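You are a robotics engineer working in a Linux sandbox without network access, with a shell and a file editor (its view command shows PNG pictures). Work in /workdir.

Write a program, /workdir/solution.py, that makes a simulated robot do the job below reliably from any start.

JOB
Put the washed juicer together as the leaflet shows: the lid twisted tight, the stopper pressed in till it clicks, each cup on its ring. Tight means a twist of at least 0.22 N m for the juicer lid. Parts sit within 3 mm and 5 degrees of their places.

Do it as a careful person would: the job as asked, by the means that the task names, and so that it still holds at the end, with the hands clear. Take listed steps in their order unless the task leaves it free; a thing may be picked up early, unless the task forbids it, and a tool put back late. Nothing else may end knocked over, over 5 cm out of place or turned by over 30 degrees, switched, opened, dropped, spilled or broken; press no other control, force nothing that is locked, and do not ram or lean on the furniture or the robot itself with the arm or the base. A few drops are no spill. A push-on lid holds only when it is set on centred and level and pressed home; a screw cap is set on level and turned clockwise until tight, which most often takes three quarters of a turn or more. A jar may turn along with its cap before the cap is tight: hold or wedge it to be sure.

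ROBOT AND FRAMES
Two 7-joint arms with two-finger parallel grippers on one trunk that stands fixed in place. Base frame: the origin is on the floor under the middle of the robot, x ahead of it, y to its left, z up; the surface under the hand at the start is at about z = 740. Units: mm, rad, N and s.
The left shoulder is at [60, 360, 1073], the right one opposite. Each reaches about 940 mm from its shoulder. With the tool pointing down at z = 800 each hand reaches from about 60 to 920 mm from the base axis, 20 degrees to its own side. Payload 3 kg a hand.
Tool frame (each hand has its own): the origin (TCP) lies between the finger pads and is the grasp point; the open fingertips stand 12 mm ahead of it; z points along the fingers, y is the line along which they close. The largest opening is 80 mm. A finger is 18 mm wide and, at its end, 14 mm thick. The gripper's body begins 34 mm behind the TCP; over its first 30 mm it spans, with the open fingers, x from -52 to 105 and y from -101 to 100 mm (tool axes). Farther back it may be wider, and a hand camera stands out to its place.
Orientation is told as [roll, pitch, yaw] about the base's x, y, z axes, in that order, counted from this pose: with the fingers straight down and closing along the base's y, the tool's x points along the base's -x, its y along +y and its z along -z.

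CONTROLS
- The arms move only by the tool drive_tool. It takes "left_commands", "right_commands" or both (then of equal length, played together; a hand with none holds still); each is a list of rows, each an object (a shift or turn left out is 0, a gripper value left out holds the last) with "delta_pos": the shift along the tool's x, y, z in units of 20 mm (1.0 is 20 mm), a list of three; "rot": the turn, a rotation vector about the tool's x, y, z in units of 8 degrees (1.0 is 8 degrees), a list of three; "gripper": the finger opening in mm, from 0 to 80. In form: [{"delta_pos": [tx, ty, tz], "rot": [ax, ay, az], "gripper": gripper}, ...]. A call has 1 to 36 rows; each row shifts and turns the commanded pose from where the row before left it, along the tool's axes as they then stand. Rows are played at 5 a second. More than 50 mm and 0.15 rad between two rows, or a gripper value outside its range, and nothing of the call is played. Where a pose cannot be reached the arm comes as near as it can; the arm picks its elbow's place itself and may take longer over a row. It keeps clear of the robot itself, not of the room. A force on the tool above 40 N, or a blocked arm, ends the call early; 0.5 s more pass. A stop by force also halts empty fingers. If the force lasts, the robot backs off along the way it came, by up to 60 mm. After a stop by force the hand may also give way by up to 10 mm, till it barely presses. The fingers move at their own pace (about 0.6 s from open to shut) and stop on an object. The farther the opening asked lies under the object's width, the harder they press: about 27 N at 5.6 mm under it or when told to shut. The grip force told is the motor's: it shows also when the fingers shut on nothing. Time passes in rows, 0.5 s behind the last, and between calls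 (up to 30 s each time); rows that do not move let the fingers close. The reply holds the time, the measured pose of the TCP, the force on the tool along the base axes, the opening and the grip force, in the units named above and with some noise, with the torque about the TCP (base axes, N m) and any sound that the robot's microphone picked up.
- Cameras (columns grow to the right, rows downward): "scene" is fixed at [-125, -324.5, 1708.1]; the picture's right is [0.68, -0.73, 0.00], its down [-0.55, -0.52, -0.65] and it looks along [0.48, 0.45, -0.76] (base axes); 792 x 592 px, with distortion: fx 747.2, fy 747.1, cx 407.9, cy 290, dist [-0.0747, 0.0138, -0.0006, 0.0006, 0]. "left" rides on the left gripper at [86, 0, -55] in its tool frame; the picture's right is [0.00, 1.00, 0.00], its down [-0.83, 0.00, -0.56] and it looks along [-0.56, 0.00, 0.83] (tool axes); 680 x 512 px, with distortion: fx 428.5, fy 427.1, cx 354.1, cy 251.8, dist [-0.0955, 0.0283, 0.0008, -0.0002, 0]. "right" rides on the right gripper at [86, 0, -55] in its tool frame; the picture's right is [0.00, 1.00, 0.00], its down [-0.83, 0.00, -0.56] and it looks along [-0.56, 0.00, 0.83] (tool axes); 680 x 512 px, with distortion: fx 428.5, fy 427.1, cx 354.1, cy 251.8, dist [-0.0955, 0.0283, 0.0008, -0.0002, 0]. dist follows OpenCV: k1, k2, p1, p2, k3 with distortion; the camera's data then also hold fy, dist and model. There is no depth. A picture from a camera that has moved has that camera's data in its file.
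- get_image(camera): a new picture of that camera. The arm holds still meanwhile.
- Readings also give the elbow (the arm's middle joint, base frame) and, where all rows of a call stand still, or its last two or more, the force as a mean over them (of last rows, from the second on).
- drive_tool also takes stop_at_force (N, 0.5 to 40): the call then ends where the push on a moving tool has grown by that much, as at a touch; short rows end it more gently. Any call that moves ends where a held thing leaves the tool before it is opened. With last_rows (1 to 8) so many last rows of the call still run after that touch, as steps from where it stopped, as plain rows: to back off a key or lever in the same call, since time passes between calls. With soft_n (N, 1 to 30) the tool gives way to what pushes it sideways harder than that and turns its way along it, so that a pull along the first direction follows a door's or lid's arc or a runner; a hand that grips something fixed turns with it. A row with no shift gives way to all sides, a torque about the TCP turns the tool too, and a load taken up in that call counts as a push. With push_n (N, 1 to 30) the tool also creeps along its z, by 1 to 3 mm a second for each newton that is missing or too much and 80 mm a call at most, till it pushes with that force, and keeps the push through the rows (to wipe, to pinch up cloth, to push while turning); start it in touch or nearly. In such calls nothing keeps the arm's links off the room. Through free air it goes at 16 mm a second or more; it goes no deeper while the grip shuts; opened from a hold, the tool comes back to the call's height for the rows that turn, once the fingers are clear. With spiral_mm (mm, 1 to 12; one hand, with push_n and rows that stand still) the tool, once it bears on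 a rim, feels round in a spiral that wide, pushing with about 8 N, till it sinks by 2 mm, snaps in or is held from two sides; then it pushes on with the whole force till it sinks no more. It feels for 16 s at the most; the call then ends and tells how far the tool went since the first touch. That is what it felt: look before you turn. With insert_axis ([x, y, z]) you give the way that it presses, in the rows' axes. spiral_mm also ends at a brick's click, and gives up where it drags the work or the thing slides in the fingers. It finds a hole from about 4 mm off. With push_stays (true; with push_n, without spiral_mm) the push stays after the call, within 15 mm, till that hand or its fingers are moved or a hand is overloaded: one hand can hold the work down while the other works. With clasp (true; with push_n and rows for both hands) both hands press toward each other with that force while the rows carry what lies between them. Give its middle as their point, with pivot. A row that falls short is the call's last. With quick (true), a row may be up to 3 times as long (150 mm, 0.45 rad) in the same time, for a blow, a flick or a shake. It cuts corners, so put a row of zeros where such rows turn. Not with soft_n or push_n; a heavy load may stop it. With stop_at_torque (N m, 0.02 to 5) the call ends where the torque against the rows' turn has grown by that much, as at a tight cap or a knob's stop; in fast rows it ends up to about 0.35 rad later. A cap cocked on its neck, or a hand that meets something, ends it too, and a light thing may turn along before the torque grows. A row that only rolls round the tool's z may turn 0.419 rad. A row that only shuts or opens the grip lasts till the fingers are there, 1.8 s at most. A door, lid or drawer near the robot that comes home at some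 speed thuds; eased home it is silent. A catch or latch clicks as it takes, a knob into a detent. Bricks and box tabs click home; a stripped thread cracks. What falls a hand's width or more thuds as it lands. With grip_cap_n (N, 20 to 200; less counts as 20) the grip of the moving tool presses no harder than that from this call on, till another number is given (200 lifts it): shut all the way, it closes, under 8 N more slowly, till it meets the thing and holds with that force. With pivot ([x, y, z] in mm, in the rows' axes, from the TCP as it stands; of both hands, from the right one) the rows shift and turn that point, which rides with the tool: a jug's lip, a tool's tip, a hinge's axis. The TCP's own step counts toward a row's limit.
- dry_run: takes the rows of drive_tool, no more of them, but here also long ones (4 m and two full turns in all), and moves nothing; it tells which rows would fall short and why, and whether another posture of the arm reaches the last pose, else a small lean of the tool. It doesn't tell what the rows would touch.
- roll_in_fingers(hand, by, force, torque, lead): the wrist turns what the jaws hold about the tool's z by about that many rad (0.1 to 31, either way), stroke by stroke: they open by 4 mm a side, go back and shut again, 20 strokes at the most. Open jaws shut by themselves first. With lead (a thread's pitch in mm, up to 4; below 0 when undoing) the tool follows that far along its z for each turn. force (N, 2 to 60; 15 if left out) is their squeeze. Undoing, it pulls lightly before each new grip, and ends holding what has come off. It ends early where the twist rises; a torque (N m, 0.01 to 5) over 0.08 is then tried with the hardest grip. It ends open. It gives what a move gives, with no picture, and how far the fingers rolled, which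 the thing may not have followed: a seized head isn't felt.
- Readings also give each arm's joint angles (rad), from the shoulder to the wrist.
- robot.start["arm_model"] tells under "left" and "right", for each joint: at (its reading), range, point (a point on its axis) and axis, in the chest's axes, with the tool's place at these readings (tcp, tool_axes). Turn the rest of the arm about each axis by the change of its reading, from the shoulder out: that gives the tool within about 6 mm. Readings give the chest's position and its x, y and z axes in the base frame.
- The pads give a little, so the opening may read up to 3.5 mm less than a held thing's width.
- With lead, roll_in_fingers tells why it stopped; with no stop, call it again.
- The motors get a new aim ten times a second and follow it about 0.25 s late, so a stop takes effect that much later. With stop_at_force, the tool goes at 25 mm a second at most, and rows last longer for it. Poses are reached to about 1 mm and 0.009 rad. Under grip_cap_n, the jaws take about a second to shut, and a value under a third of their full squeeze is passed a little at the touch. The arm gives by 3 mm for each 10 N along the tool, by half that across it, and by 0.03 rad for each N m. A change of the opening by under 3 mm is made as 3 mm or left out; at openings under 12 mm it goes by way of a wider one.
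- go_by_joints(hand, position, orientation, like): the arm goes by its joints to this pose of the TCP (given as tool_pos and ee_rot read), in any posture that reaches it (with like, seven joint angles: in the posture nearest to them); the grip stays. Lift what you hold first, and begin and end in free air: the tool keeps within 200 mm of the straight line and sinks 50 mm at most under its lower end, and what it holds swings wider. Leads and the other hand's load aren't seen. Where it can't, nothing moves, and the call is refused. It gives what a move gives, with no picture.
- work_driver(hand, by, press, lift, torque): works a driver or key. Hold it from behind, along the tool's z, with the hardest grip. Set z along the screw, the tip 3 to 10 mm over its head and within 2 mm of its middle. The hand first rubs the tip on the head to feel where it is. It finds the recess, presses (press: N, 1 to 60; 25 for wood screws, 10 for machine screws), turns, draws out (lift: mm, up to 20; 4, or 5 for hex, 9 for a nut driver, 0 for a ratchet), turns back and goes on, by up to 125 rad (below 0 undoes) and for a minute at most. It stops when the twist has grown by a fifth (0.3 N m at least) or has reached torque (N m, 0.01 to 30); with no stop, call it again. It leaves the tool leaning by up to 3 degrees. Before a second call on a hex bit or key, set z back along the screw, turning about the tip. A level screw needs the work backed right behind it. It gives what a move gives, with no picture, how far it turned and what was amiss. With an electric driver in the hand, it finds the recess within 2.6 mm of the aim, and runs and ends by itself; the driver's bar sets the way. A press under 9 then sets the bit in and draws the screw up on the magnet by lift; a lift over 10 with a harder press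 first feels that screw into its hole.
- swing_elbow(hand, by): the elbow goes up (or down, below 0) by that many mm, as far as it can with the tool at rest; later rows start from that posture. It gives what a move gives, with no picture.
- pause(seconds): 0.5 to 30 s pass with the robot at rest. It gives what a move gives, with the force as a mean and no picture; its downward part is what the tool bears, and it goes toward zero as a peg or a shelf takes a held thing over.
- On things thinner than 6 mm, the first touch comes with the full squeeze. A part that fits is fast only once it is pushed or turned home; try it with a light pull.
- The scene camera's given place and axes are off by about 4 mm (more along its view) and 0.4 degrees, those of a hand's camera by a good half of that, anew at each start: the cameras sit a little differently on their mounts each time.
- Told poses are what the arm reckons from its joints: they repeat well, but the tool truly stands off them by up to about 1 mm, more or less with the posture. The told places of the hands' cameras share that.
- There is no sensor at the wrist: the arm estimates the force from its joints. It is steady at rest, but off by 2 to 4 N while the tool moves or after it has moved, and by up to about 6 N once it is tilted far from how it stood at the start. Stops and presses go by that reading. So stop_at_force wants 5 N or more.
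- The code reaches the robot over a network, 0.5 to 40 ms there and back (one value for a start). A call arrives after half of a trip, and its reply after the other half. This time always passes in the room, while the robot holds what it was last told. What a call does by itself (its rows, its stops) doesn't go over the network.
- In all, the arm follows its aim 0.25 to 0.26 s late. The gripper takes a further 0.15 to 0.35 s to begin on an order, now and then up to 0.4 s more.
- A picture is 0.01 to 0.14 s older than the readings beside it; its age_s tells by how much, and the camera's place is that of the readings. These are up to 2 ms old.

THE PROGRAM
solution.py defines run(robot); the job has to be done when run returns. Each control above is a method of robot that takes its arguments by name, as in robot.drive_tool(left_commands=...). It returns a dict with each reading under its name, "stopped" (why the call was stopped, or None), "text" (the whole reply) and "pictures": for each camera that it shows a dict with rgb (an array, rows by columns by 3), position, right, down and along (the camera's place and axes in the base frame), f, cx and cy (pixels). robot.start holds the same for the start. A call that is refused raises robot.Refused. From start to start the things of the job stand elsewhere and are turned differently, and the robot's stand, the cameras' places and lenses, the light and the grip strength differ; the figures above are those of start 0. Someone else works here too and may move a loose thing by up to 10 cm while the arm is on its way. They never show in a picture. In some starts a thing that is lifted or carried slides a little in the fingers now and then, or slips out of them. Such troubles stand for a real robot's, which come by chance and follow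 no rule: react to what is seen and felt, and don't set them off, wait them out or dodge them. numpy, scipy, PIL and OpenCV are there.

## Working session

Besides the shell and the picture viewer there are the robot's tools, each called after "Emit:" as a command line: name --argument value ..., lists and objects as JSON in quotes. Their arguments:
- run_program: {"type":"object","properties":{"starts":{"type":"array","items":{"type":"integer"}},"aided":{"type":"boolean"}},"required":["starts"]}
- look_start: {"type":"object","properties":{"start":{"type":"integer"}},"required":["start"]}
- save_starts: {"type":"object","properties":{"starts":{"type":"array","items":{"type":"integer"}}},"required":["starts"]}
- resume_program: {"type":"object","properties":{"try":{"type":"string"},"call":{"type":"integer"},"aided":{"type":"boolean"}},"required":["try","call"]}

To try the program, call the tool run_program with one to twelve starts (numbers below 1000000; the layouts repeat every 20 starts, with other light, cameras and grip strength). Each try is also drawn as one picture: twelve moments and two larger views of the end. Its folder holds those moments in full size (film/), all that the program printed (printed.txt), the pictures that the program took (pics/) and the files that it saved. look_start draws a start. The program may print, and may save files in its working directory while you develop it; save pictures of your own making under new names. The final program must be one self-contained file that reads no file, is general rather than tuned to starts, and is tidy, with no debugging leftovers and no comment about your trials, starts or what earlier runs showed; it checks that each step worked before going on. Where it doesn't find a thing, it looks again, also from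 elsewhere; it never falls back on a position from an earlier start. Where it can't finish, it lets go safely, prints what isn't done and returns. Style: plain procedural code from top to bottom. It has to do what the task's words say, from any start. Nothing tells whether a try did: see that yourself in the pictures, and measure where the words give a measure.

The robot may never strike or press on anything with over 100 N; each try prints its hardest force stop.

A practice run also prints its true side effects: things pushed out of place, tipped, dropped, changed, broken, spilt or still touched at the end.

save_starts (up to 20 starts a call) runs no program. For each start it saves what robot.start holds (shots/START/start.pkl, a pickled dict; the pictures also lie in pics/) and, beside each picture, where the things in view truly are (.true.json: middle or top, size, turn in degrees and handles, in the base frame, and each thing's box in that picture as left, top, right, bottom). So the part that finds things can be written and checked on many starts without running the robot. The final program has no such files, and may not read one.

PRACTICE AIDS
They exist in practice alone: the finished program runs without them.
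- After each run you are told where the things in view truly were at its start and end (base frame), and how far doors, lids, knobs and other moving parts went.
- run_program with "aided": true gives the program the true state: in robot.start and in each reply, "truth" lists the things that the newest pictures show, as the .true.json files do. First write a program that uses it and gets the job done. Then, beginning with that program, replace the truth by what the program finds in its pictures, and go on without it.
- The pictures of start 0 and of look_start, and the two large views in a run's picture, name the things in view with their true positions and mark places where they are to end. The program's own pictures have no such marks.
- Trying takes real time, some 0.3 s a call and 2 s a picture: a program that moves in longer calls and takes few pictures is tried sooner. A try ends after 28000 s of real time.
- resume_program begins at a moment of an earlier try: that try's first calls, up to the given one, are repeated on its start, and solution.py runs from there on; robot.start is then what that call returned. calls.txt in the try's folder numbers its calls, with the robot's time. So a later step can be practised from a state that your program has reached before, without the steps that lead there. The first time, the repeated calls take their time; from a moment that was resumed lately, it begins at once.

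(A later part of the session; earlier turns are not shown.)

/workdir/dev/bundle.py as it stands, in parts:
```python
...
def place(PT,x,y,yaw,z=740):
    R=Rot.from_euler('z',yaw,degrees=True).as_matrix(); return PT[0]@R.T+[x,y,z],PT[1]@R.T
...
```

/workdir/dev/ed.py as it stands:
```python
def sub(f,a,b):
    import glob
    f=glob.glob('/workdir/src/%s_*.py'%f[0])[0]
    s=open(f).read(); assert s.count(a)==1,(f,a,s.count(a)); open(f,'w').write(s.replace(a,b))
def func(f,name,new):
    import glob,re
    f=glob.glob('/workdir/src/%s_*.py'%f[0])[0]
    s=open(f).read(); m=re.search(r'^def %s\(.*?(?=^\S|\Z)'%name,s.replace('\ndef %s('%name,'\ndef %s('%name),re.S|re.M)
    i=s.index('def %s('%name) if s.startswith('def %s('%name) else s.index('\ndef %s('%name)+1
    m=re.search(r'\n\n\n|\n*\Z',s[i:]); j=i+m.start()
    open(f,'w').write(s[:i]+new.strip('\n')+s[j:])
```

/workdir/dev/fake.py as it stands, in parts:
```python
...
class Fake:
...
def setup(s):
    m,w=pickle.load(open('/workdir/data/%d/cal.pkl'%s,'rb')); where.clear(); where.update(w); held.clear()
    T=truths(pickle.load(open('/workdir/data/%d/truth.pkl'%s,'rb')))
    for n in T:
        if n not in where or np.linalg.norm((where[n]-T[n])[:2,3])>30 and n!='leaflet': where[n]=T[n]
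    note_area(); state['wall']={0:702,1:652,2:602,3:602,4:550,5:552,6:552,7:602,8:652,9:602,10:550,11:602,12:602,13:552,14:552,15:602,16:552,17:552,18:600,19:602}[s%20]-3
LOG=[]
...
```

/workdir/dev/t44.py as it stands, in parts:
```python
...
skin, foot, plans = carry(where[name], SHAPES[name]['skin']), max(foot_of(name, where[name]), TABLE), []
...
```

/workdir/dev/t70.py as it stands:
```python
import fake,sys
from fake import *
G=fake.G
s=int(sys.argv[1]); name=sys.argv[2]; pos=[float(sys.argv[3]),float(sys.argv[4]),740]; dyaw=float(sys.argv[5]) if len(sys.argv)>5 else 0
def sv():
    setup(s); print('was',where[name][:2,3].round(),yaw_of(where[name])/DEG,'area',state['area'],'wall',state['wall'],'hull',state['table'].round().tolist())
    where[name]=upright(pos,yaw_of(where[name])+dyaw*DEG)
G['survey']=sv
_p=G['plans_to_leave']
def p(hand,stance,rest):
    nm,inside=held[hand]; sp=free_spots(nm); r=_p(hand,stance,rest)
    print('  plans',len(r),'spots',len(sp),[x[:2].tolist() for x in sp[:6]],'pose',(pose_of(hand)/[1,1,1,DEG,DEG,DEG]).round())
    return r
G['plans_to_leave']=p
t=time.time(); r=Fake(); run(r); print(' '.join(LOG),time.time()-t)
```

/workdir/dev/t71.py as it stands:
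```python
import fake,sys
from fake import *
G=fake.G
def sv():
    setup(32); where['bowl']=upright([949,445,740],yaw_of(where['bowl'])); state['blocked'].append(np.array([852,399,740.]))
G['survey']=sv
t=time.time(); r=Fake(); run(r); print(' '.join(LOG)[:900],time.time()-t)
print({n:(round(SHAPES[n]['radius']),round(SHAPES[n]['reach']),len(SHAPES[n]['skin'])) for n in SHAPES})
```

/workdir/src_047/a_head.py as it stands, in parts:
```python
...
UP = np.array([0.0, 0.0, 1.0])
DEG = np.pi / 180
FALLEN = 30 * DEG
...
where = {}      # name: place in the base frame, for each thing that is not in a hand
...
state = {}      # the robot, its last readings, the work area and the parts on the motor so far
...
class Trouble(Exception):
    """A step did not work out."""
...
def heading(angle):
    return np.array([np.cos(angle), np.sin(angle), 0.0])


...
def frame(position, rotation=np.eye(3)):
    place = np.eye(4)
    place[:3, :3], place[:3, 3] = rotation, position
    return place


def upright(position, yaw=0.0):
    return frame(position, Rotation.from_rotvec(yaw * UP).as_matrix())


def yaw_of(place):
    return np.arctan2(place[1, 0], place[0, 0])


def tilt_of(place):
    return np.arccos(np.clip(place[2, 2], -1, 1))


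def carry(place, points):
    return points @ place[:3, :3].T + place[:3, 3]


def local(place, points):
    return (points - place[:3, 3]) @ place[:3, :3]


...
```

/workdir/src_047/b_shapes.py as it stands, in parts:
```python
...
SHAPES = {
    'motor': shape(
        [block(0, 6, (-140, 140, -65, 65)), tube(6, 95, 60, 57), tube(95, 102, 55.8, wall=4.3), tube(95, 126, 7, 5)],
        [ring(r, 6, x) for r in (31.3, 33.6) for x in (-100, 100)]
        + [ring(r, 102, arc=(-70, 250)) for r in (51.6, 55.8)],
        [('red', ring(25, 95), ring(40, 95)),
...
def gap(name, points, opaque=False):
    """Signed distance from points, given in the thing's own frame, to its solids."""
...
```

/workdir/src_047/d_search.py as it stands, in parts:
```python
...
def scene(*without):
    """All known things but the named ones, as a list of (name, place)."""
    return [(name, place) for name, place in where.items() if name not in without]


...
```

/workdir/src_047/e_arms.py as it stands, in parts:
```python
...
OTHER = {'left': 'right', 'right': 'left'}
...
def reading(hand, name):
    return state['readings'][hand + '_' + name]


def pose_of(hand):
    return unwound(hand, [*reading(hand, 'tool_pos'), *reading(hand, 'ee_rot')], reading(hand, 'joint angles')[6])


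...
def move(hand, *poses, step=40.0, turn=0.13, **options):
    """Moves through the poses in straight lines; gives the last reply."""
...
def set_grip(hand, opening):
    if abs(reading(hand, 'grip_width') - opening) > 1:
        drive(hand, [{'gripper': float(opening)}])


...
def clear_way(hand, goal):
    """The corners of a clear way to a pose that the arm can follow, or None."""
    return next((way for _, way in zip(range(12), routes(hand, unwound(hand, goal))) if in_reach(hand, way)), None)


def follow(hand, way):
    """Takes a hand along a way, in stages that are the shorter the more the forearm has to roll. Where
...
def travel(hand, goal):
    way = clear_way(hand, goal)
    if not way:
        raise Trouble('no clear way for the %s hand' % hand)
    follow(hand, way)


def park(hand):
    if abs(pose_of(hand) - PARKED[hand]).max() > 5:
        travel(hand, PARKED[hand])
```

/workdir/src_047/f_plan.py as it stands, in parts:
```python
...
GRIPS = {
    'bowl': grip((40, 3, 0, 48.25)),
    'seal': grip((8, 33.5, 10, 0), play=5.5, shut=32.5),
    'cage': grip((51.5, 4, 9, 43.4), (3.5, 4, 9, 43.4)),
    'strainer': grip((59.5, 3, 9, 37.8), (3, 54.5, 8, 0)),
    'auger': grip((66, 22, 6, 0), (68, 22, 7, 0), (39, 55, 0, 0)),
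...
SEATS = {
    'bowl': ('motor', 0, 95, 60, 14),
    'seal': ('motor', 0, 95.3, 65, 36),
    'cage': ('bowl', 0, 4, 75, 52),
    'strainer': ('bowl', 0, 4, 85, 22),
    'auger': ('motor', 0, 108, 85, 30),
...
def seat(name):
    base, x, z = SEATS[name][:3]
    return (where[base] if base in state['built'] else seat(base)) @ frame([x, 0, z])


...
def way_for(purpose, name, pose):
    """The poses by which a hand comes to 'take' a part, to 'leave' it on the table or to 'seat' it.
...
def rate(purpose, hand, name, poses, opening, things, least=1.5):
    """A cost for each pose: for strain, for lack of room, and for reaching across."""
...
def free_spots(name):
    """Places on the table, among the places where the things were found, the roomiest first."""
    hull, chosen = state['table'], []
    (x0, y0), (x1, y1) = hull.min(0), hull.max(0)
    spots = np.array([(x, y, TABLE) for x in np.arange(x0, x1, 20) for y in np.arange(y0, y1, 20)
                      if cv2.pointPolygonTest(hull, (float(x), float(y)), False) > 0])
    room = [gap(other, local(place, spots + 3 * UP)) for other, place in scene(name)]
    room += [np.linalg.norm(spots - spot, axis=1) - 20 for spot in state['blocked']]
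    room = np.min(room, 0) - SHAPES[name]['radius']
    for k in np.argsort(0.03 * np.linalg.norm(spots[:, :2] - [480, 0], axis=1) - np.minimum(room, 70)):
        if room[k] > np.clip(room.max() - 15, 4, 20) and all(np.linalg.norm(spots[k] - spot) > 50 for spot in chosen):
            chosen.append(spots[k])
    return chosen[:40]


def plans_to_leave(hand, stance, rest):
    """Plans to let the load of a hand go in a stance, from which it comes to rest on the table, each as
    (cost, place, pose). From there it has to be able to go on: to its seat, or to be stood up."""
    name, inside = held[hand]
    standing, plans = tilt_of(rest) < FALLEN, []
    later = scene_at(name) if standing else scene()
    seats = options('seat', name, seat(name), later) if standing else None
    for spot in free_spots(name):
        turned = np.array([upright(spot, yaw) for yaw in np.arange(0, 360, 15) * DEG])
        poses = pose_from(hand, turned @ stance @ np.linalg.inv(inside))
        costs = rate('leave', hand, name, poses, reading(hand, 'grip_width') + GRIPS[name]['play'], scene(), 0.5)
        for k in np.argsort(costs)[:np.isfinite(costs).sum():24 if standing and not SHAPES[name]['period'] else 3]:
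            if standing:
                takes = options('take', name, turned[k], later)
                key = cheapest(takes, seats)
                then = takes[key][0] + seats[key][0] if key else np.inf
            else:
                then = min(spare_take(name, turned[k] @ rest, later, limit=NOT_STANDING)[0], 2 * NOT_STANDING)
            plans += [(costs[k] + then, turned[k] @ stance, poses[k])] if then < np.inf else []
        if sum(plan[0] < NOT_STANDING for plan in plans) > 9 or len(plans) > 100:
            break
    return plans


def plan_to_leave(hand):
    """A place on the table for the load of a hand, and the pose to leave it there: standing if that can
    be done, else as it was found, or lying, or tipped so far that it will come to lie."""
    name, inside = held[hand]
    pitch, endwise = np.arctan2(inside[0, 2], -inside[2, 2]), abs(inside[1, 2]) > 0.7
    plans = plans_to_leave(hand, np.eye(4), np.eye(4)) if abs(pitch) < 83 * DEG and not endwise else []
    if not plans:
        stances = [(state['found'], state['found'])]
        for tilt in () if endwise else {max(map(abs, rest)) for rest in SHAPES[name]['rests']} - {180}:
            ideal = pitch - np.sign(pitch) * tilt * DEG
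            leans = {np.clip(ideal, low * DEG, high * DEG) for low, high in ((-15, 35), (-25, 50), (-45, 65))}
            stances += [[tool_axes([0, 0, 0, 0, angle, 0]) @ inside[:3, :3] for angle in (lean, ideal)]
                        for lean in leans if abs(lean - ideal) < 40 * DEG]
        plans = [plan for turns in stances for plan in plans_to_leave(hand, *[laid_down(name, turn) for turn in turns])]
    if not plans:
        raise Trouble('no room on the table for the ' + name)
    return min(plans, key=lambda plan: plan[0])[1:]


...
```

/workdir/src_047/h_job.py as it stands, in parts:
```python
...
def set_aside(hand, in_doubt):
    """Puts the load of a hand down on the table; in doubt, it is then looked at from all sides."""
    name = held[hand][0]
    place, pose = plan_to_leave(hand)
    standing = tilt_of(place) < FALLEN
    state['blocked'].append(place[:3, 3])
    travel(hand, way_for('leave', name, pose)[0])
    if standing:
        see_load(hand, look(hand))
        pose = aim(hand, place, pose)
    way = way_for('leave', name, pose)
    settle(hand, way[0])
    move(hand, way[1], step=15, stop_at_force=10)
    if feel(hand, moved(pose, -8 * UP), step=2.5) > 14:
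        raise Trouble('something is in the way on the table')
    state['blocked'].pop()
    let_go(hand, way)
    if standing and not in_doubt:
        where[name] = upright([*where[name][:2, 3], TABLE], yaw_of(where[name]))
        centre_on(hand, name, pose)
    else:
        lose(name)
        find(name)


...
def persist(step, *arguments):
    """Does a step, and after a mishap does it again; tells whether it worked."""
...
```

```bash
cd /workdir/dev; export OMP_NUM_THREADS=1 OPENBLAS_NUM_THREADS=1; cat > _e.py <<'E'
from ed import *
sub('f','''    room = [gap(other, local(place, spots + 3 * UP)) for other, place in scene(name)]
    room += [np.linalg.norm(spots - spot, axis=1) - 20 for spot in state['blocked']]
    room = np.min(room, 0) - SHAPES[name]['radius']
''','''    room = np.min([gap(other, local(place, spots + 3 * UP)) for other, place in scene(name)], 0)
    room -= min(SHAPES[name]['radius'], 55)
''')
sub('f','''def plans_to_leave(hand, stance, rest):''','''def crowding(name, places):
    """A cost for each place of a part: for being close to another thing or to the wall, and for being
    where it could not be left before."""
    skins = np.array([carry(place, SHAPES[name]['skin'][::3]) for place in places])
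    room = [gap(other, local(place, skins)).min(1) for other, place in scene(name)]
    room = np.min(room + [state['wall'] - skins[..., 1].max(1)], 0)
    tried = sum(np.linalg.norm(places[:, :2, 3] - spot, axis=1) < 70 for spot in state['blocked'])
    return np.where(room > 3, np.maximum(20 - room, 0) ** 2, np.inf) + 800 * tried


def plans_to_leave(hand, stance, rest):''')
sub('f','''        costs = rate('leave', hand, name, poses, reading(hand, 'grip_width') + GRIPS[name]['play'], scene(), 0.5)
''','''        costs = rate('leave', hand, name, poses, reading(hand, 'grip_width') + GRIPS[name]['play'], scene(), 0.5)
        costs += crowding(name, turned @ stance)
''')
sub('f','''    if not plans:
        raise Trouble('no room on the table for the ' + name)
    return min(plans, key=lambda plan: plan[0])[1:]
''','''    for _, place, pose in sorted(plans, key=lambda plan: plan[0])[:8]:
        way = clear_way(hand, way_for('leave', name, pose)[0])
        if way:
            return place, pose, way
    raise Trouble('no place within reach to leave the ' + name)
''')
sub('f','''    """A place on the table for the load of a hand, and the pose to leave it there: standing if that can
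    be done, else as it was found, or lying, or tipped so far that it will come to lie."""''','''    """A place on the table for the load of a hand, the pose to leave it there and a way to over that pose:
    standing if that can be done, else as it was found, or lying, or tipped so far that it will come to lie."""''')
sub('h','''    place, pose = plan_to_leave(hand)
    standing = tilt_of(place) < FALLEN
    state['blocked'].append(place[:3, 3])
    travel(hand, way_for('leave', name, pose)[0])
''','''    place, pose, way = plan_to_leave(hand)
    standing = tilt_of(place) < FALLEN
    state['blocked'].append(place[:2, 3])
    follow(hand, way)
''')
E
python _e.py; sed -i 's/np.array(\[852,399,740.\])/np.array([852,399.])/' t71.py; timeout 500 python t71.py | cut -c1-600; timeout 500 python t70.py 32 bowl 949 445 | cut -c1-400
```

```text
RELAY( bow:l1731 ->[732, 339]) bow:l19 sea:l53 cag:l10 str:l22 RELAY( aug:r22 ->[512, -21]) aug:l23 RELAY( lid:r9 ->[532, 139]) lid:l6 gat:r36 RELAY( sto:r15 ->[612, -21]) sto:l13 RELAY( hop:r6 ->[512, -41]) hop:l6 pus:l55 pul:r50 jui:l47 [The juicer is put together.] 25.885029077529907
{'motor': (154, 166, 1088), 'leaflet': (230, 266, 4570), 'block': (27, 29, 80), 'hopper': (45, 50, 338), 'bowl': (100, 100, 795), 'seal': (18, 19, 64), 'gate': (14, 21, 84), 'stopper': (11, 15, 104), 'auger': (28, 42, 375), 'cage': (46, 53, 528), 'strainer': (40, 51, 384), 'lid': (54, 72, 675), 'pulp cup': (30, 48, 351), 'pusher': (25, 48, 321), 'juice cup': (30, 48, 351), 'finger': (31, 30, 98), 'pads': (50, 50, 72)}
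was [939. 380.] -88.47851366771741 area (np.float64(533.2835383463913), np.float64(-470.8186181256871), np.float64(1099.780482213093)) wall 599 hull [[968.0, -26.0], [939.0, 380.0], [575.0, 469.0], [492.0, -87.0], [660.0, -401.0], [760.0, -289.0]]
  plans 13 spots 8 [[771.8877258300781, 378.6372985839844], [831.8877258300781, 378.6372985839844], [891.8877258300781, 338.6372985839844], [931.8877258300781, 378.6372985839844], [931.8877258300781, 298.6372985839844], [731.8877258300781, 418.6372985839844]] pose [914. 478. 810.   0. -40.  47.]
  plans 9 spots 28 [[531.8877258300781, 178.63729858398438], [571.8877258300781, 218.63729858398438], [751.8877258300781, 358.6372985839844], [731.8877258300781, 418.6372985839844], [811.8877258300781, 358.6372985839844], [871.8877258300781, 318.6372985839844]] pose [ 650. -151.  842.    0.    0.   -2.]
  plans 5 spots 16 [[551.8877258300781, 198.63729858398438], [691.8877258300781, -161.36270141601562], [771.8877258300781, 378.6372985839844], [831.8877258300781, 378.6372985839844], [891.8877258300781, 338.6372985839844], [931.8877258300781, 378.6372985839844]] pose [ 780. -169.  851.    0.  -10.    4.]
  plans 12 spots 40 [[511.8877258300781, -41.362701416015625], [571.8877258300781, -61.362701416015625], [531.8877258300781, 158.63729858398438], [591.8877258300781, 158.63729858398438], [631.8877258300781, -101.36270141601562], [551.8877258300781, 218.63729858398438]] pose [ 595. -261.  795.    0.    0.  -12.]
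  plans 10 spots 28 [[531.8877258300781, 178.63729858398438], [691.8877258300781, -161.36270141601562], [611.8877258300781, -281.3627014160156], [551.8877258300781, 238.63729858398438], [651.8877258300781, -381.3627014160156], [771.8877258300781, 378.6372985839844]] pose [ 657. -359.  820.    0.    0.    4.]
RELAY( bow:l1731 ->[732, 339]) bow:l19 sea:l53 cag:l10 str:l22 RELAY( aug:r22 ->[512, -21]) aug:l23 RELAY( lid:r9 ->[532, 139]) lid:l6 gat:r36 RELAY( sto:r15 ->[612, -21]) sto:l13 RELAY( hop:r6 ->[512, -41]) hop:l6 pus:l55 pul:r50 jui:l47 [The juicer is put together.] 24.795714139938354
```

```bash
cd /workdir/dev; export OMP_NUM_THREADS=1 OPENBLAS_NUM_THREADS=1; cat > _e.py <<'E'
from ed import *
sub('f','''        way = clear_way(hand, way_for('leave', name, pose)[0])
''','''        state['blocked'].append(place[:2, 3])
        way = clear_way(hand, way_for('leave', name, pose)[0])
''')
sub('h','''    state['blocked'].append(place[:2, 3])
    follow(hand, way)
''','''    follow(hand, way)
''')
sub('h','''state['blocked'].pop()''','''state['blocked'].clear()''')
E
python _e.py
cat > t72.py <<'E'
"""someone moves the part that is next: python t72.py seed count"""
import fake,sys
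from fake import *
G=fake.G
R=np.random.default_rng(int(sys.argv[1])); t0=time.time(); n=bad=0
names=list(SEATS)
_shove=G['shove']
def shove(name,hand,first,last):
    LOG.append('SHOVE'); old=where[name].copy(); park(OTHER[hand]); set_grip(hand,8); travel(hand,way_for('take',name,first)[0]); move(hand,first); move(hand,last); move(hand,way_for('take',name,pose_of(hand))[0])
    where[name]=frame((last-first)[:3]*0.85)@old
G['shove']=shove
_lose=G['lose']; TRUE={}
def lose(name): TRUE[name]=where[name].copy(); _lose(name)
G['lose']=lose
def find(name): where[name]=TRUE[name]; del state['lost'][name]
G['find']=find
while time.time()-t0<float(sys.argv[2]):
    s=int(R.integers(20,40)); name=names[R.integers(12)]; LOG.clear()
    for store in (where,held,mount,state): store.clear()
    r=Fake(); state.update(robot=r,readings=r.start,built=['motor'],failed=[],blocked=[],lost={},snapped=False); setup(s)
    for e in names[:names.index(name)]: where[e]=seat(e); state['built'].append(e)
    old=where[name]
    for _ in range(200):
        d=R.uniform(60,100)*heading(R.uniform(0,7)); P=upright(old[:3,3]+d,yaw_of(old)+R.uniform(-.5,.5)); skin=carry(P,SHAPES[name]['skin'])
        if skin[:,1].max()<state['wall']-8 and P[0,3]>state['table'][:,0].min()-40 and skin[:,0].max()<1085 and min(gap(o,local(p,skin+UP)).min() for o,p in scene(name))>5: break
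    else: continue
    where[name]=P; t=time.time()
    try: ok=persist(put_on,name)
    except Exception: ok=False; LOG.append(traceback.format_exc()[-400:])
    n+=1; bad+=not ok
    if not ok or 'Trouble' in ' '.join(LOG): print('OK ' if ok else 'BAD',s,name,old[:2,3].round().tolist(),P[:2,3].round().tolist(),round(yaw_of(P)/DEG),' '.join(LOG)[:260],'%.0fs'%(time.time()-t),flush=True)
print('cases',n,'bad',bad)
E
(timeout 570 python t72.py 1 480 > /tmp/s1.txt 2>&1 &) ; timeout 570 python t72.py 2 480 > /tmp/s2.txt 2>&1; sleep 5; cat /tmp/s1.txt /tmp/s2.txt
```

```text
BAD 33 stopper [617.0, -74.0] [634.0, -3.0] 128 RELAY( [Trouble: no hand can get at the stopper] RELAY( [Trouble: no hand can get at the stopper] RELAY( [Trouble: no hand can get at the stopper] RELAY( [Trouble: no hand can get at the stopper] RELAY( [Trouble: no hand can get at the stopper] RELAY( [Trouble 77s
OK  36 stopper [472.0, 71.0] [524.0, 10.0] 138 RELAY( sto:l-1 [Trouble: no clear way for the left hand] RELAY( sto:l-1 [Trouble: no clear way for the left hand] RELAY( SHOVE ->[515, 65]) sto:l83 10s
BAD 32 bowl [939.0, 380.0] [1021.0, 415.0] -88 RELAY( [Trouble: no hand can get at the bowl] RELAY( [Trouble: no hand can get at the bowl] RELAY( [Trouble: no hand can get at the bowl] RELAY( [Trouble: no hand can get at the bowl] RELAY( [Trouble: no hand can get at the bowl] RELAY( [Trouble: no hand can g 95s
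BAD 26 gate [630.0, -99.0] [625.0, -30.0] -146 RELAY( [Trouble: no hand can get at the gate] RELAY( [Trouble: no hand can get at the gate] RELAY( [Trouble: no hand can get at the gate] RELAY( [Trouble: no hand can get at the gate] RELAY( [Trouble: no hand can get at the gate] RELAY( [Trouble: no hand can g 58s
cases 331 bad 3
OK  27 gate [388.0, -14.0] [426.0, 56.0] -161 RELAY( gat:r1950 [Trouble: no clear way for the right hand] RELAY( gat:r2100 [Trouble: no clear way for the right hand] RELAY( SHOVE ->[421, 87]) gat:r214 4s
BAD 25 gate [725.0, -10.0] [771.0, -74.0] 10 RELAY( SHOVE ->[766, -44]) RELAY( [Trouble: no hand can get at the gate] RELAY( [Trouble: no hand can get at the gate] RELAY( [Trouble: no hand can get at the gate] RELAY( [Trouble: no hand can get at the gate] RELAY( [Trouble: no hand can get at the gate] REL 57s
BAD 26 gate [630.0, -99.0] [614.0, -33.0] -157 RELAY( [Trouble: no hand can get at the gate] RELAY( [Trouble: no hand can get at the gate] RELAY( [Trouble: no hand can get at the gate] RELAY( [Trouble: no hand can get at the gate] RELAY( [Trouble: no hand can get at the gate] RELAY( [Trouble: no hand can g 59s
OK  33 seal [324.0, 257.0] [285.0, 336.0] 163 RELAY( sea:l1683 [Trouble: no place within reach to leave the seal] RELAY( sea:l131 ->[645, 337]) sea:l38 13s
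cases 472 bad 2
```

```bash
cd /workdir/dev; export OMP_NUM_THREADS=1 OPENBLAS_NUM_THREADS=1; (timeout 570 python fake.py 20 21 22 23 24 25 26 27 28 29 > /tmp/f1.txt 2>&1 &); timeout 570 python fake.py 30 31 32 33 34 35 36 37 38 39 > /tmp/f2.txt 2>&1; sleep 15; cat /tmp/f1.txt /tmp/f2.txt | cut -c1-420; cd ..; python dev/build.py
```

```text
20 bow:l6 sea:l53 cag:l83 str:l26 aug:l74 lid:l22 RELAY( gat:l12 ->[542, -75]) gat:r19 sto:l121 hop:r6 pus:l24 pul:r35 jui:l39 [The juicer is put together.] l0/280 r0/270 rows 1387 11s
21 bow:l5 sea:l84 cag:l72 str:l32 aug:l73 lid:r6 RELAY( gat:l5 ->[382, -88]) gat:r45 sto:l189 hop:r26 pus:l24 pul:r35 jui:l38 [The juicer is put together.] l0/270 r0/280 rows 1442 9s
22 bow:l9 sea:l294 cag:l10 str:l12 aug:l24 lid:r6 RELAY( gat:r16 ->[631, -166]) gat:r11 sto:l74 hop:r12 pus:r13 pul:r41 jui:l43 [The juicer is put together.] l0/269 r4/280 rows 1473 10s
23 bow:l7 sea:r67 cag:l49 str:l30 aug:r45 lid:r46 gat:r20 RELAY( sto:l53 ->[597, 270]) sto:l22 hop:r9 pus:r18 pul:r38 jui:l38 [The juicer is put together.] l0/280 r0/270 rows 1387 10s
24 bow:l6 sea:l73 cag:l17 str:l24 aug:r44 lid:r6 RELAY( gat:l16 ->[383, -100]) gat:r30 sto:r23 hop:r7 pus:r32 pul:r35 jui:l48 [The juicer is put together.] l0/280 r0/270 rows 1460 12s
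25 RELAY( gat:r374 ->[492, -202]) bow:l5 sea:r86 cag:l9 str:l18 aug:l24 lid:r6 gat:r33 sto:l32 hop:r7 pus:r38 pul:r36 jui:l35 [The juicer is put together.] l0/270 r0/270 rows 1486 10s
26 RELAY( gat:r10 ->[470, 218]) bow:l9 sea:r210 cag:r32 str:l52 aug:r50 lid:r6 gat:r116 sto:l44 hop:r39 pus:r45 pul:r35 jui:l41 [The juicer is put together.] l0/270 r0/270 rows 1512 9s
27 bow:l9 sea:l65 cag:l60 str:l34 RELAY( aug:r94 ->[401, -136]) aug:r47 lid:r6 RELAY( gat:r39 ->[341, -56]) gat:r38 RELAY( sto:l297 ->[581, 264]) sto:l23 hop:r19 pus:r25 pul:r35 jui:l38 [The juicer is put together.] l0/280 r0/270 rows 1499 12s
28 bow:l10 sea:l79 cag:l12 str:l37 aug:l27 lid:r6 gat:r98 sto:l25 hop:r8 pus:l49 pul:r35 jui:l36 [The juicer is put together.] l0/270 r25/270 rows 1372 8s
29 bow:l31 sea:l47 cag:l9 str:l20 aug:l47 lid:r6 gat:r101 sto:l19 hop:r48 pus:l150 pul:r40 jui:l41 [The juicer is put together.] l0/280 r68/270 rows 1450 9s
30 RELAY( gat:r321 ->[451, 234]) bow:l9 sea:r78 cag:l77 str:l79 aug:r53 lid:r12 gat:r146 sto:l34 hop:r60 pus:r20 pul:r38 jui:l38 [The juicer is put together.] l0/270 r0/270 rows 1513 14s
31 bow:l9 sea:r76 cag:l50 str:l55 aug:r71 lid:r6 RELAY( gat:l162 ->[410, 167]) gat:r83 sto:l42 hop:r9 pus:r15 pul:r35 jui:l38 [The juicer is put together.] l0/270 r0/270 rows 1459 14s
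32 RELAY( bow:l1659 ->[832, 379]) bow:l17 sea:l53 cag:l10 str:l22 RELAY( aug:r22 ->[512, -21]) aug:l23 RELAY( lid:r9 ->[532, 139]) lid:l6 gat:r36 RELAY( sto:r15 ->[612, -21]) sto:l13 RELAY( hop:r6 ->[512, -41]) hop:l6 pus:l55 pul:r50 jui:l47 [The juicer is put together.] l0/270 r- rows 1823 23s
33 RELAY( sto:r32 ->[625, -203]) bow:l9 sea:r230 cag:l23 str:l64 aug:r47 lid:r9 gat:r119 sto:r21 hop:r25 pus:r7 pul:r37 jui:l35 [The juicer is put together.] l0/270 r0/270 rows 1551 10s
34 bow:l6 sea:l70 cag:l37 str:l25 aug:r38 lid:r6 RELAY( gat:l24 ->[439, -112]) gat:r28 sto:l25 hop:r7 pus:r37 pul:r37 jui:l80 [The juicer is put together.] l0/280 r0/270 rows 1451 9s
35 bow:l16 sea:r38 cag:l79 str:l33 aug:r73 lid:r12 RELAY( gat:r21 ->[481, -179]) gat:r36 sto:l40 hop:r15 pus:l14 pul:r35 jui:l43 [The juicer is put together.] l0/270 r0/270 rows 1533 11s
36 bow:l7 sea:r95 cag:l21 str:l7 aug:r40 lid:r6 gat:r35 sto:l60 hop:r22 pus:r19 pul:r36 jui:l35 [The juicer is put together.] l0/270 r0/270 rows 1385 10s
37 bow:l13 sea:l88 cag:l9 str:l18 aug:r47 lid:r6 RELAY( gat:r16 ->[472, -121]) gat:l39 sto:r123 hop:r50 pus:r7 pul:r36 RELAY( jui:l23 ->[472, -121]) jui:r39 [The juicer is put together.] l0/280 r0/270 rows 1540 13s
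38 bow:l10 sea:l46 cag:l40 str:l31 aug:r27 lid:r6 gat:r32 sto:l51 hop:r9 pus:r34 pul:r35 jui:l41 [The juicer is put together.] l0/269 r0/270 rows 1314 8s
39 bow:l14 sea:l91 cag:l29 str:l76 aug:r70 lid:r6 RELAY( gat:r53 ->[492, -188]) gat:r24 sto:l19 hop:r11 pus:l10 pul:r38 jui:l39 [The juicer is put together.] l0/270 r0/270 rows 1425 11s
1976 lines
```

Emit:
run_program --starts '[252,272,292,312,332,352]' --aided true

```text
start 252: the program ran to its end; ended at 1312 s after 1014 calls; force stops 0; side effects: none; picture: runs/049_start252/film.png
truly, at the start (base frame, mm): juicer motor middle [741.0, 107.0, 803.0], turned -90.0 degrees; juicer bowl middle [936.0, 384.0, 765.0], turned -88.0 degrees; shaft seal middle [492.0, -86.0, 746.0], turned -62.0 degrees; sweeper cage middle [547.0, 223.0, 767.0], turned -130.0 degrees; juice strainer middle [575.0, 469.0, 772.0], turned 89.0 degrees; juicer auger middle [650.0, -150.0, 777.0], turned 88.0 degrees; feed hopper middle [661.0, -401.0, 762.0], turned 139.0 degrees; food pusher middle [545.0, -157.0, 784.0], turned -3.0 degrees; pulp gate middle [569.0, -80.0, 756.0], turned -158.0 degrees; juice cup middle [613.0, 364.0, 778.0], turned -129.0 degrees; pulp cup middle [760.0, -289.0, 778.0], turned -100.0 degrees; juicer lid middle [780.0, -169.0, 787.0], turned 79.0 degrees; spout stopper middle [595.0, -261.0, 752.0], turned 78.0 degrees; stopper block middle [585.0, 50.0, 749.0], turned -90.0 degrees
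truly, at the end (base frame, mm): juicer motor middle [741.0, 106.0, 803.0], turned -90.0 degrees; juicer bowl middle [736.0, 110.0, 860.0], turned -91.0 degrees; sweeper cage middle [740.0, 107.0, 866.0], turned -101.0 degrees; juice strainer middle [740.0, 107.0, 871.0], turned 0.0 degrees; juicer auger middle [740.0, 106.0, 885.0], turned 89.0 degrees; feed hopper middle [740.0, 107.0, 980.0], turned 154.0 degrees; food pusher middle [740.0, 106.0, 972.0], turned -3.0 degrees; pulp gate middle [739.0, 25.0, 864.0], turned 89.0 degrees; juice cup middle [742.0, 206.0, 785.0], turned 50.0 degrees; pulp cup middle [741.0, 6.0, 785.0], turned 80.0 degrees; juicer lid middle [740.0, 107.0, 922.0], turned -102.0 degrees; spout stopper middle [741.0, 195.0, 865.0], turned 79.0 degrees
Trouble: the stopper is not where it was
Trouble: the stopper is not as wide as it should be
Trouble: the stopper is not in the left hand
The juicer is put together.
calls 1014 looks 143 cpu 230

start 272: the program ran to its end; ended at 885 s after 714 calls; force stops 0; side effects: none; picture: runs/049_start272/film.png
truly, at the start (base frame, mm): juicer motor middle [741.0, 107.0, 803.0], turned -90.0 degrees; juicer bowl middle [936.0, 384.0, 765.0], turned -88.0 degrees; shaft seal middle [492.0, -86.0, 746.0], turned -62.0 degrees; sweeper cage middle [547.0, 223.0, 767.0], turned -130.0 degrees; juice strainer middle [575.0, 469.0, 772.0], turned 89.0 degrees; juicer auger middle [650.0, -150.0, 777.0], turned 88.0 degrees; feed hopper middle [661.0, -401.0, 762.0], turned 139.0 degrees; food pusher middle [545.0, -157.0, 784.0], turned -3.0 degrees; pulp gate middle [569.0, -80.0, 756.0], turned -158.0 degrees; juice cup middle [613.0, 364.0, 778.0], turned -129.0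 degrees; pulp cup middle [760.0, -289.0, 778.0], turned -100.0 degrees; juicer lid middle [780.0, -169.0, 787.0], turned 79.0 degrees; spout stopper middle [595.0, -261.0, 752.0], turned 78.0 degrees; stopper block middle [585.0, 50.0, 749.0], turned -90.0 degrees; juicer leaflet middle [968.0, -26.0, 873.0], turned -93.0 degrees
truly, at the end (base frame, mm): juicer motor middle [741.0, 107.0, 803.0], turned -90.0 degrees; juicer bowl middle [737.0, 110.0, 860.0], turned -91.0 degrees; sweeper cage middle [741.0, 107.0, 866.0], turned -101.0 degrees; juice strainer middle [740.0, 107.0, 871.0], turned 13.0 degrees; juicer auger middle [741.0, 106.0, 885.0], turned 89.0 degrees; feed hopper middle [740.0, 107.0, 980.0], turned 150.0 degrees; food pusher middle [740.0, 107.0, 972.0], turned -2.0 degrees; pulp gate middle [739.0, 26.0, 864.0], turned 89.0 degrees; juice cup middle [742.0, 206.0, 785.0], turned 50.0 degrees; pulp cup middle [741.0, 6.0, 785.0], turned 80.0 degrees; juicer lid middle [741.0, 107.0, 922.0], turned -103.0 degrees; spout stopper middle [742.0, 196.0, 865.0], turned -9.0 degrees
The juicer is put together.
calls 714 looks 99 cpu 136

start 292: the program ran to its end; ended at 915 s after 721 calls; force stops 0; side effects: none; picture: runs/049_start292/film.png
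truly, at the start (base frame, mm): juicer motor middle [741.0, 107.0, 803.0], turned -90.0 degrees; juicer bowl middle [936.0, 384.0, 765.0], turned -88.0 degrees; shaft seal middle [492.0, -86.0, 746.0], turned -62.0 degrees; sweeper cage middle [547.0, 223.0, 767.0], turned -130.0 degrees; juice strainer middle [575.0, 469.0, 772.0], turned 89.0 degrees; juicer auger middle [650.0, -150.0, 777.0], turned 88.0 degrees; feed hopper middle [661.0, -401.0, 762.0], turned 139.0 degrees; food pusher middle [545.0, -157.0, 784.0], turned -3.0 degrees; pulp gate middle [569.0, -80.0, 756.0], turned -158.0 degrees; juice cup middle [613.0, 364.0, 778.0], turned -129.0 degrees; pulp cup middle [760.0, -289.0, 778.0], turned -100.0 degrees; juicer lid middle [780.0, -169.0, 787.0], turned 79.0 degrees; spout stopper middle [595.0, -261.0, 752.0], turned 78.0 degrees; stopper block middle [585.0, 50.0, 749.0], turned -90.0 degrees
truly, at the end (base frame, mm): juicer motor middle [741.0, 107.0, 803.0], turned -90.0 degrees; juicer bowl middle [737.0, 110.0, 860.0], turned -91.0 degrees; sweeper cage middle [740.0, 108.0, 866.0], turned -101.0 degrees; juice strainer middle [741.0, 107.0, 871.0], turned -1.0 degrees; juicer auger middle [741.0, 106.0, 885.0], turned 89.0 degrees; feed hopper middle [742.0, 107.0, 980.0], turned 153.0 degrees; food pusher middle [742.0, 107.0, 972.0], turned -3.0 degrees; pulp gate middle [740.0, 25.0, 864.0], turned 89.0 degrees; juice cup middle [741.0, 206.0, 785.0], turned 50.0 degrees; pulp cup middle [741.0, 6.0, 785.0], turned 80.0 degrees; juicer lid middle [741.0, 107.0, 922.0], turned -102.0 degrees; spout stopper middle [742.0, 196.0, 865.0], turned -11.0 degrees
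The juicer is put together.
calls 721 looks 99 cpu 133

start 312: the program ran to its end; ended at 1125 s after 877 calls; force stops 0; side effects: none; picture: runs/049_start312/film.png
truly, at the start (base frame, mm): juicer motor middle [741.0, 107.0, 803.0], turned -90.0 degrees; juicer bowl middle [936.0, 384.0, 765.0], turned -88.0 degrees; shaft seal middle [492.0, -86.0, 746.0], turned -62.0 degrees; sweeper cage middle [547.0, 223.0, 767.0], turned -130.0 degrees; juice strainer middle [575.0, 469.0, 772.0], turned 89.0 degrees; juicer auger middle [650.0, -150.0, 777.0], turned 88.0 degrees; feed hopper middle [661.0, -401.0, 762.0], turned 139.0 degrees; food pusher middle [545.0, -157.0, 784.0], turned -3.0 degrees; pulp gate middle [569.0, -80.0, 756.0], turned -158.0 degrees; juice cup middle [613.0, 364.0, 778.0], turned -129.0 degrees; pulp cup middle [760.0, -289.0, 778.0], turned -100.0 degrees; juicer lid middle [780.0, -169.0, 787.0], turned 79.0 degrees; spout stopper middle [595.0, -261.0, 752.0], turned 78.0 degrees; stopper block middle [585.0, 50.0, 749.0], turned -90.0 degrees
truly, at the end (base frame, mm): juicer motor middle [741.0, 106.0, 803.0], turned -90.0 degrees; juicer bowl middle [737.0, 109.0, 860.0], turned -91.0 degrees; sweeper cage middle [740.0, 107.0, 866.0], turned -162.0 degrees; juice strainer middle [741.0, 107.0, 871.0], turned 14.0 degrees; juicer auger middle [740.0, 106.0, 885.0], turned 88.0 degrees; feed hopper middle [740.0, 106.0, 980.0], turned 151.0 degrees; food pusher middle [740.0, 106.0, 972.0], turned 129.0 degrees; pulp gate middle [738.0, 25.0, 864.0], turned 89.0 degrees; juice cup middle [742.0, 206.0, 785.0], turned 44.0 degrees; pulp cup middle [740.0, 7.0, 785.0], turned 80.0 degrees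; juicer lid middle [740.0, 106.0, 922.0], turned -104.0 degrees; spout stopper middle [742.0, 195.0, 865.0], turned -10.0 degrees
Trouble: the cage is not in the left hand
Trouble: the strainer is not in the left hand
Trouble: the pusher is not in the left hand
The juicer is put together.
calls 877 looks 125 cpu 203

start 332: the program ran to its end; ended at 913 s after 713 calls; force stops 0; side effects: none; picture: runs/049_start332/film.png
truly, at the start (base frame, mm): juicer motor middle [741.0, 107.0, 803.0], turned -90.0 degrees; juicer bowl middle [936.0, 384.0, 765.0], turned -88.0 degrees; shaft seal middle [492.0, -86.0, 746.0], turned -62.0 degrees; sweeper cage middle [547.0, 223.0, 767.0], turned -130.0 degrees; juice strainer middle [575.0, 469.0, 772.0], turned 89.0 degrees; juicer auger middle [650.0, -150.0, 777.0], turned 88.0 degrees; feed hopper middle [661.0, -401.0, 762.0], turned 139.0 degrees; food pusher middle [545.0, -157.0, 784.0], turned -3.0 degrees; pulp gate middle [569.0, -80.0, 756.0], turned -158.0 degrees; juice cup middle [613.0, 364.0, 778.0], turned -129.0 degrees; pulp cup middle [760.0, -289.0, 778.0], turned -100.0 degrees; juicer lid middle [780.0, -169.0, 787.0], turned 79.0 degrees; spout stopper middle [595.0, -261.0, 752.0], turned 78.0 degrees; stopper block middle [585.0, 50.0, 749.0], turned -90.0 degrees
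truly, at the end (base frame, mm): juicer motor middle [741.0, 106.0, 803.0], turned -90.0 degrees; juicer bowl middle [736.0, 109.0, 860.0], turned -91.0 degrees; sweeper cage middle [741.0, 107.0, 866.0], turned -101.0 degrees; juice strainer middle [741.0, 107.0, 871.0], turned 13.0 degrees; juicer auger middle [740.0, 106.0, 885.0], turned 89.0 degrees; feed hopper middle [741.0, 106.0, 981.0], turned 154.0 degrees; food pusher middle [740.0, 106.0, 972.0], turned -3.0 degrees; pulp gate middle [739.0, 25.0, 864.0], turned 88.0 degrees; juice cup middle [742.0, 207.0, 785.0], turned 50.0 degrees; pulp cup middle [740.0, 7.0, 785.0], turned 79.0 degrees; juicer lid middle [740.0, 107.0, 923.0], turned -99.0 degrees; spout stopper middle [742.0, 195.0, 865.0], turned -10.0 degrees
Trouble: the auger is not where it was
The juicer is put together.
calls 713 looks 100 cpu 155

start 352: the program ran to its end; ended at 922 s after 728 calls; force stops 0; side effects: none; picture: runs/049_start352/film.png
truly, at the start (base frame, mm): juicer motor middle [741.0, 106.0, 803.0], turned -90.0 degrees; juicer bowl middle [936.0, 383.0, 765.0], turned -88.0 degrees; shaft seal middle [492.0, -86.0, 746.0], turned -62.0 degrees; sweeper cage middle [547.0, 223.0, 767.0], turned -130.0 degrees; juice strainer middle [576.0, 469.0, 772.0], turned 89.0 degrees; juicer auger middle [650.0, -151.0, 777.0], turned 88.0 degrees; feed hopper middle [661.0, -402.0, 762.0], turned 139.0 degrees; food pusher middle [545.0, -158.0, 784.0], turned -3.0 degrees; pulp gate middle [569.0, -80.0, 756.0], turned -158.0 degrees; juice cup middle [613.0, 364.0, 778.0], turned -129.0 degrees; pulp cup middle [760.0, -289.0, 778.0], turned -100.0 degrees; juicer lid middle [780.0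, -169.0, 787.0], turned 79.0 degrees; spout stopper middle [595.0, -261.0, 752.0], turned 78.0 degrees; stopper block middle [585.0, 50.0, 749.0], turned -90.0 degrees
truly, at the end (base frame, mm): juicer motor middle [741.0, 106.0, 803.0], turned -90.0 degrees; juicer bowl middle [737.0, 109.0, 860.0], turned -92.0 degrees; sweeper cage middle [740.0, 106.0, 866.0], turned -102.0 degrees; juice strainer middle [739.0, 107.0, 871.0], turned -3.0 degrees; juicer auger middle [741.0, 106.0, 885.0], turned 88.0 degrees; feed hopper middle [740.0, 106.0, 980.0], turned 154.0 degrees; food pusher middle [740.0, 106.0, 972.0], turned -3.0 degrees; pulp gate middle [737.0, 24.0, 864.0], turned 88.0 degrees; juice cup middle [741.0, 206.0, 785.0], turned 50.0 degrees; pulp cup middle [740.0, 6.0, 785.0], turned 79.0 degrees; juicer lid middle [740.0, 106.0, 922.0], turned -103.0 degrees; spout stopper middle [744.0, 194.0, 865.0], turned -12.0 degrees
The juicer is put together.
calls 728 looks 101 cpu 135
```

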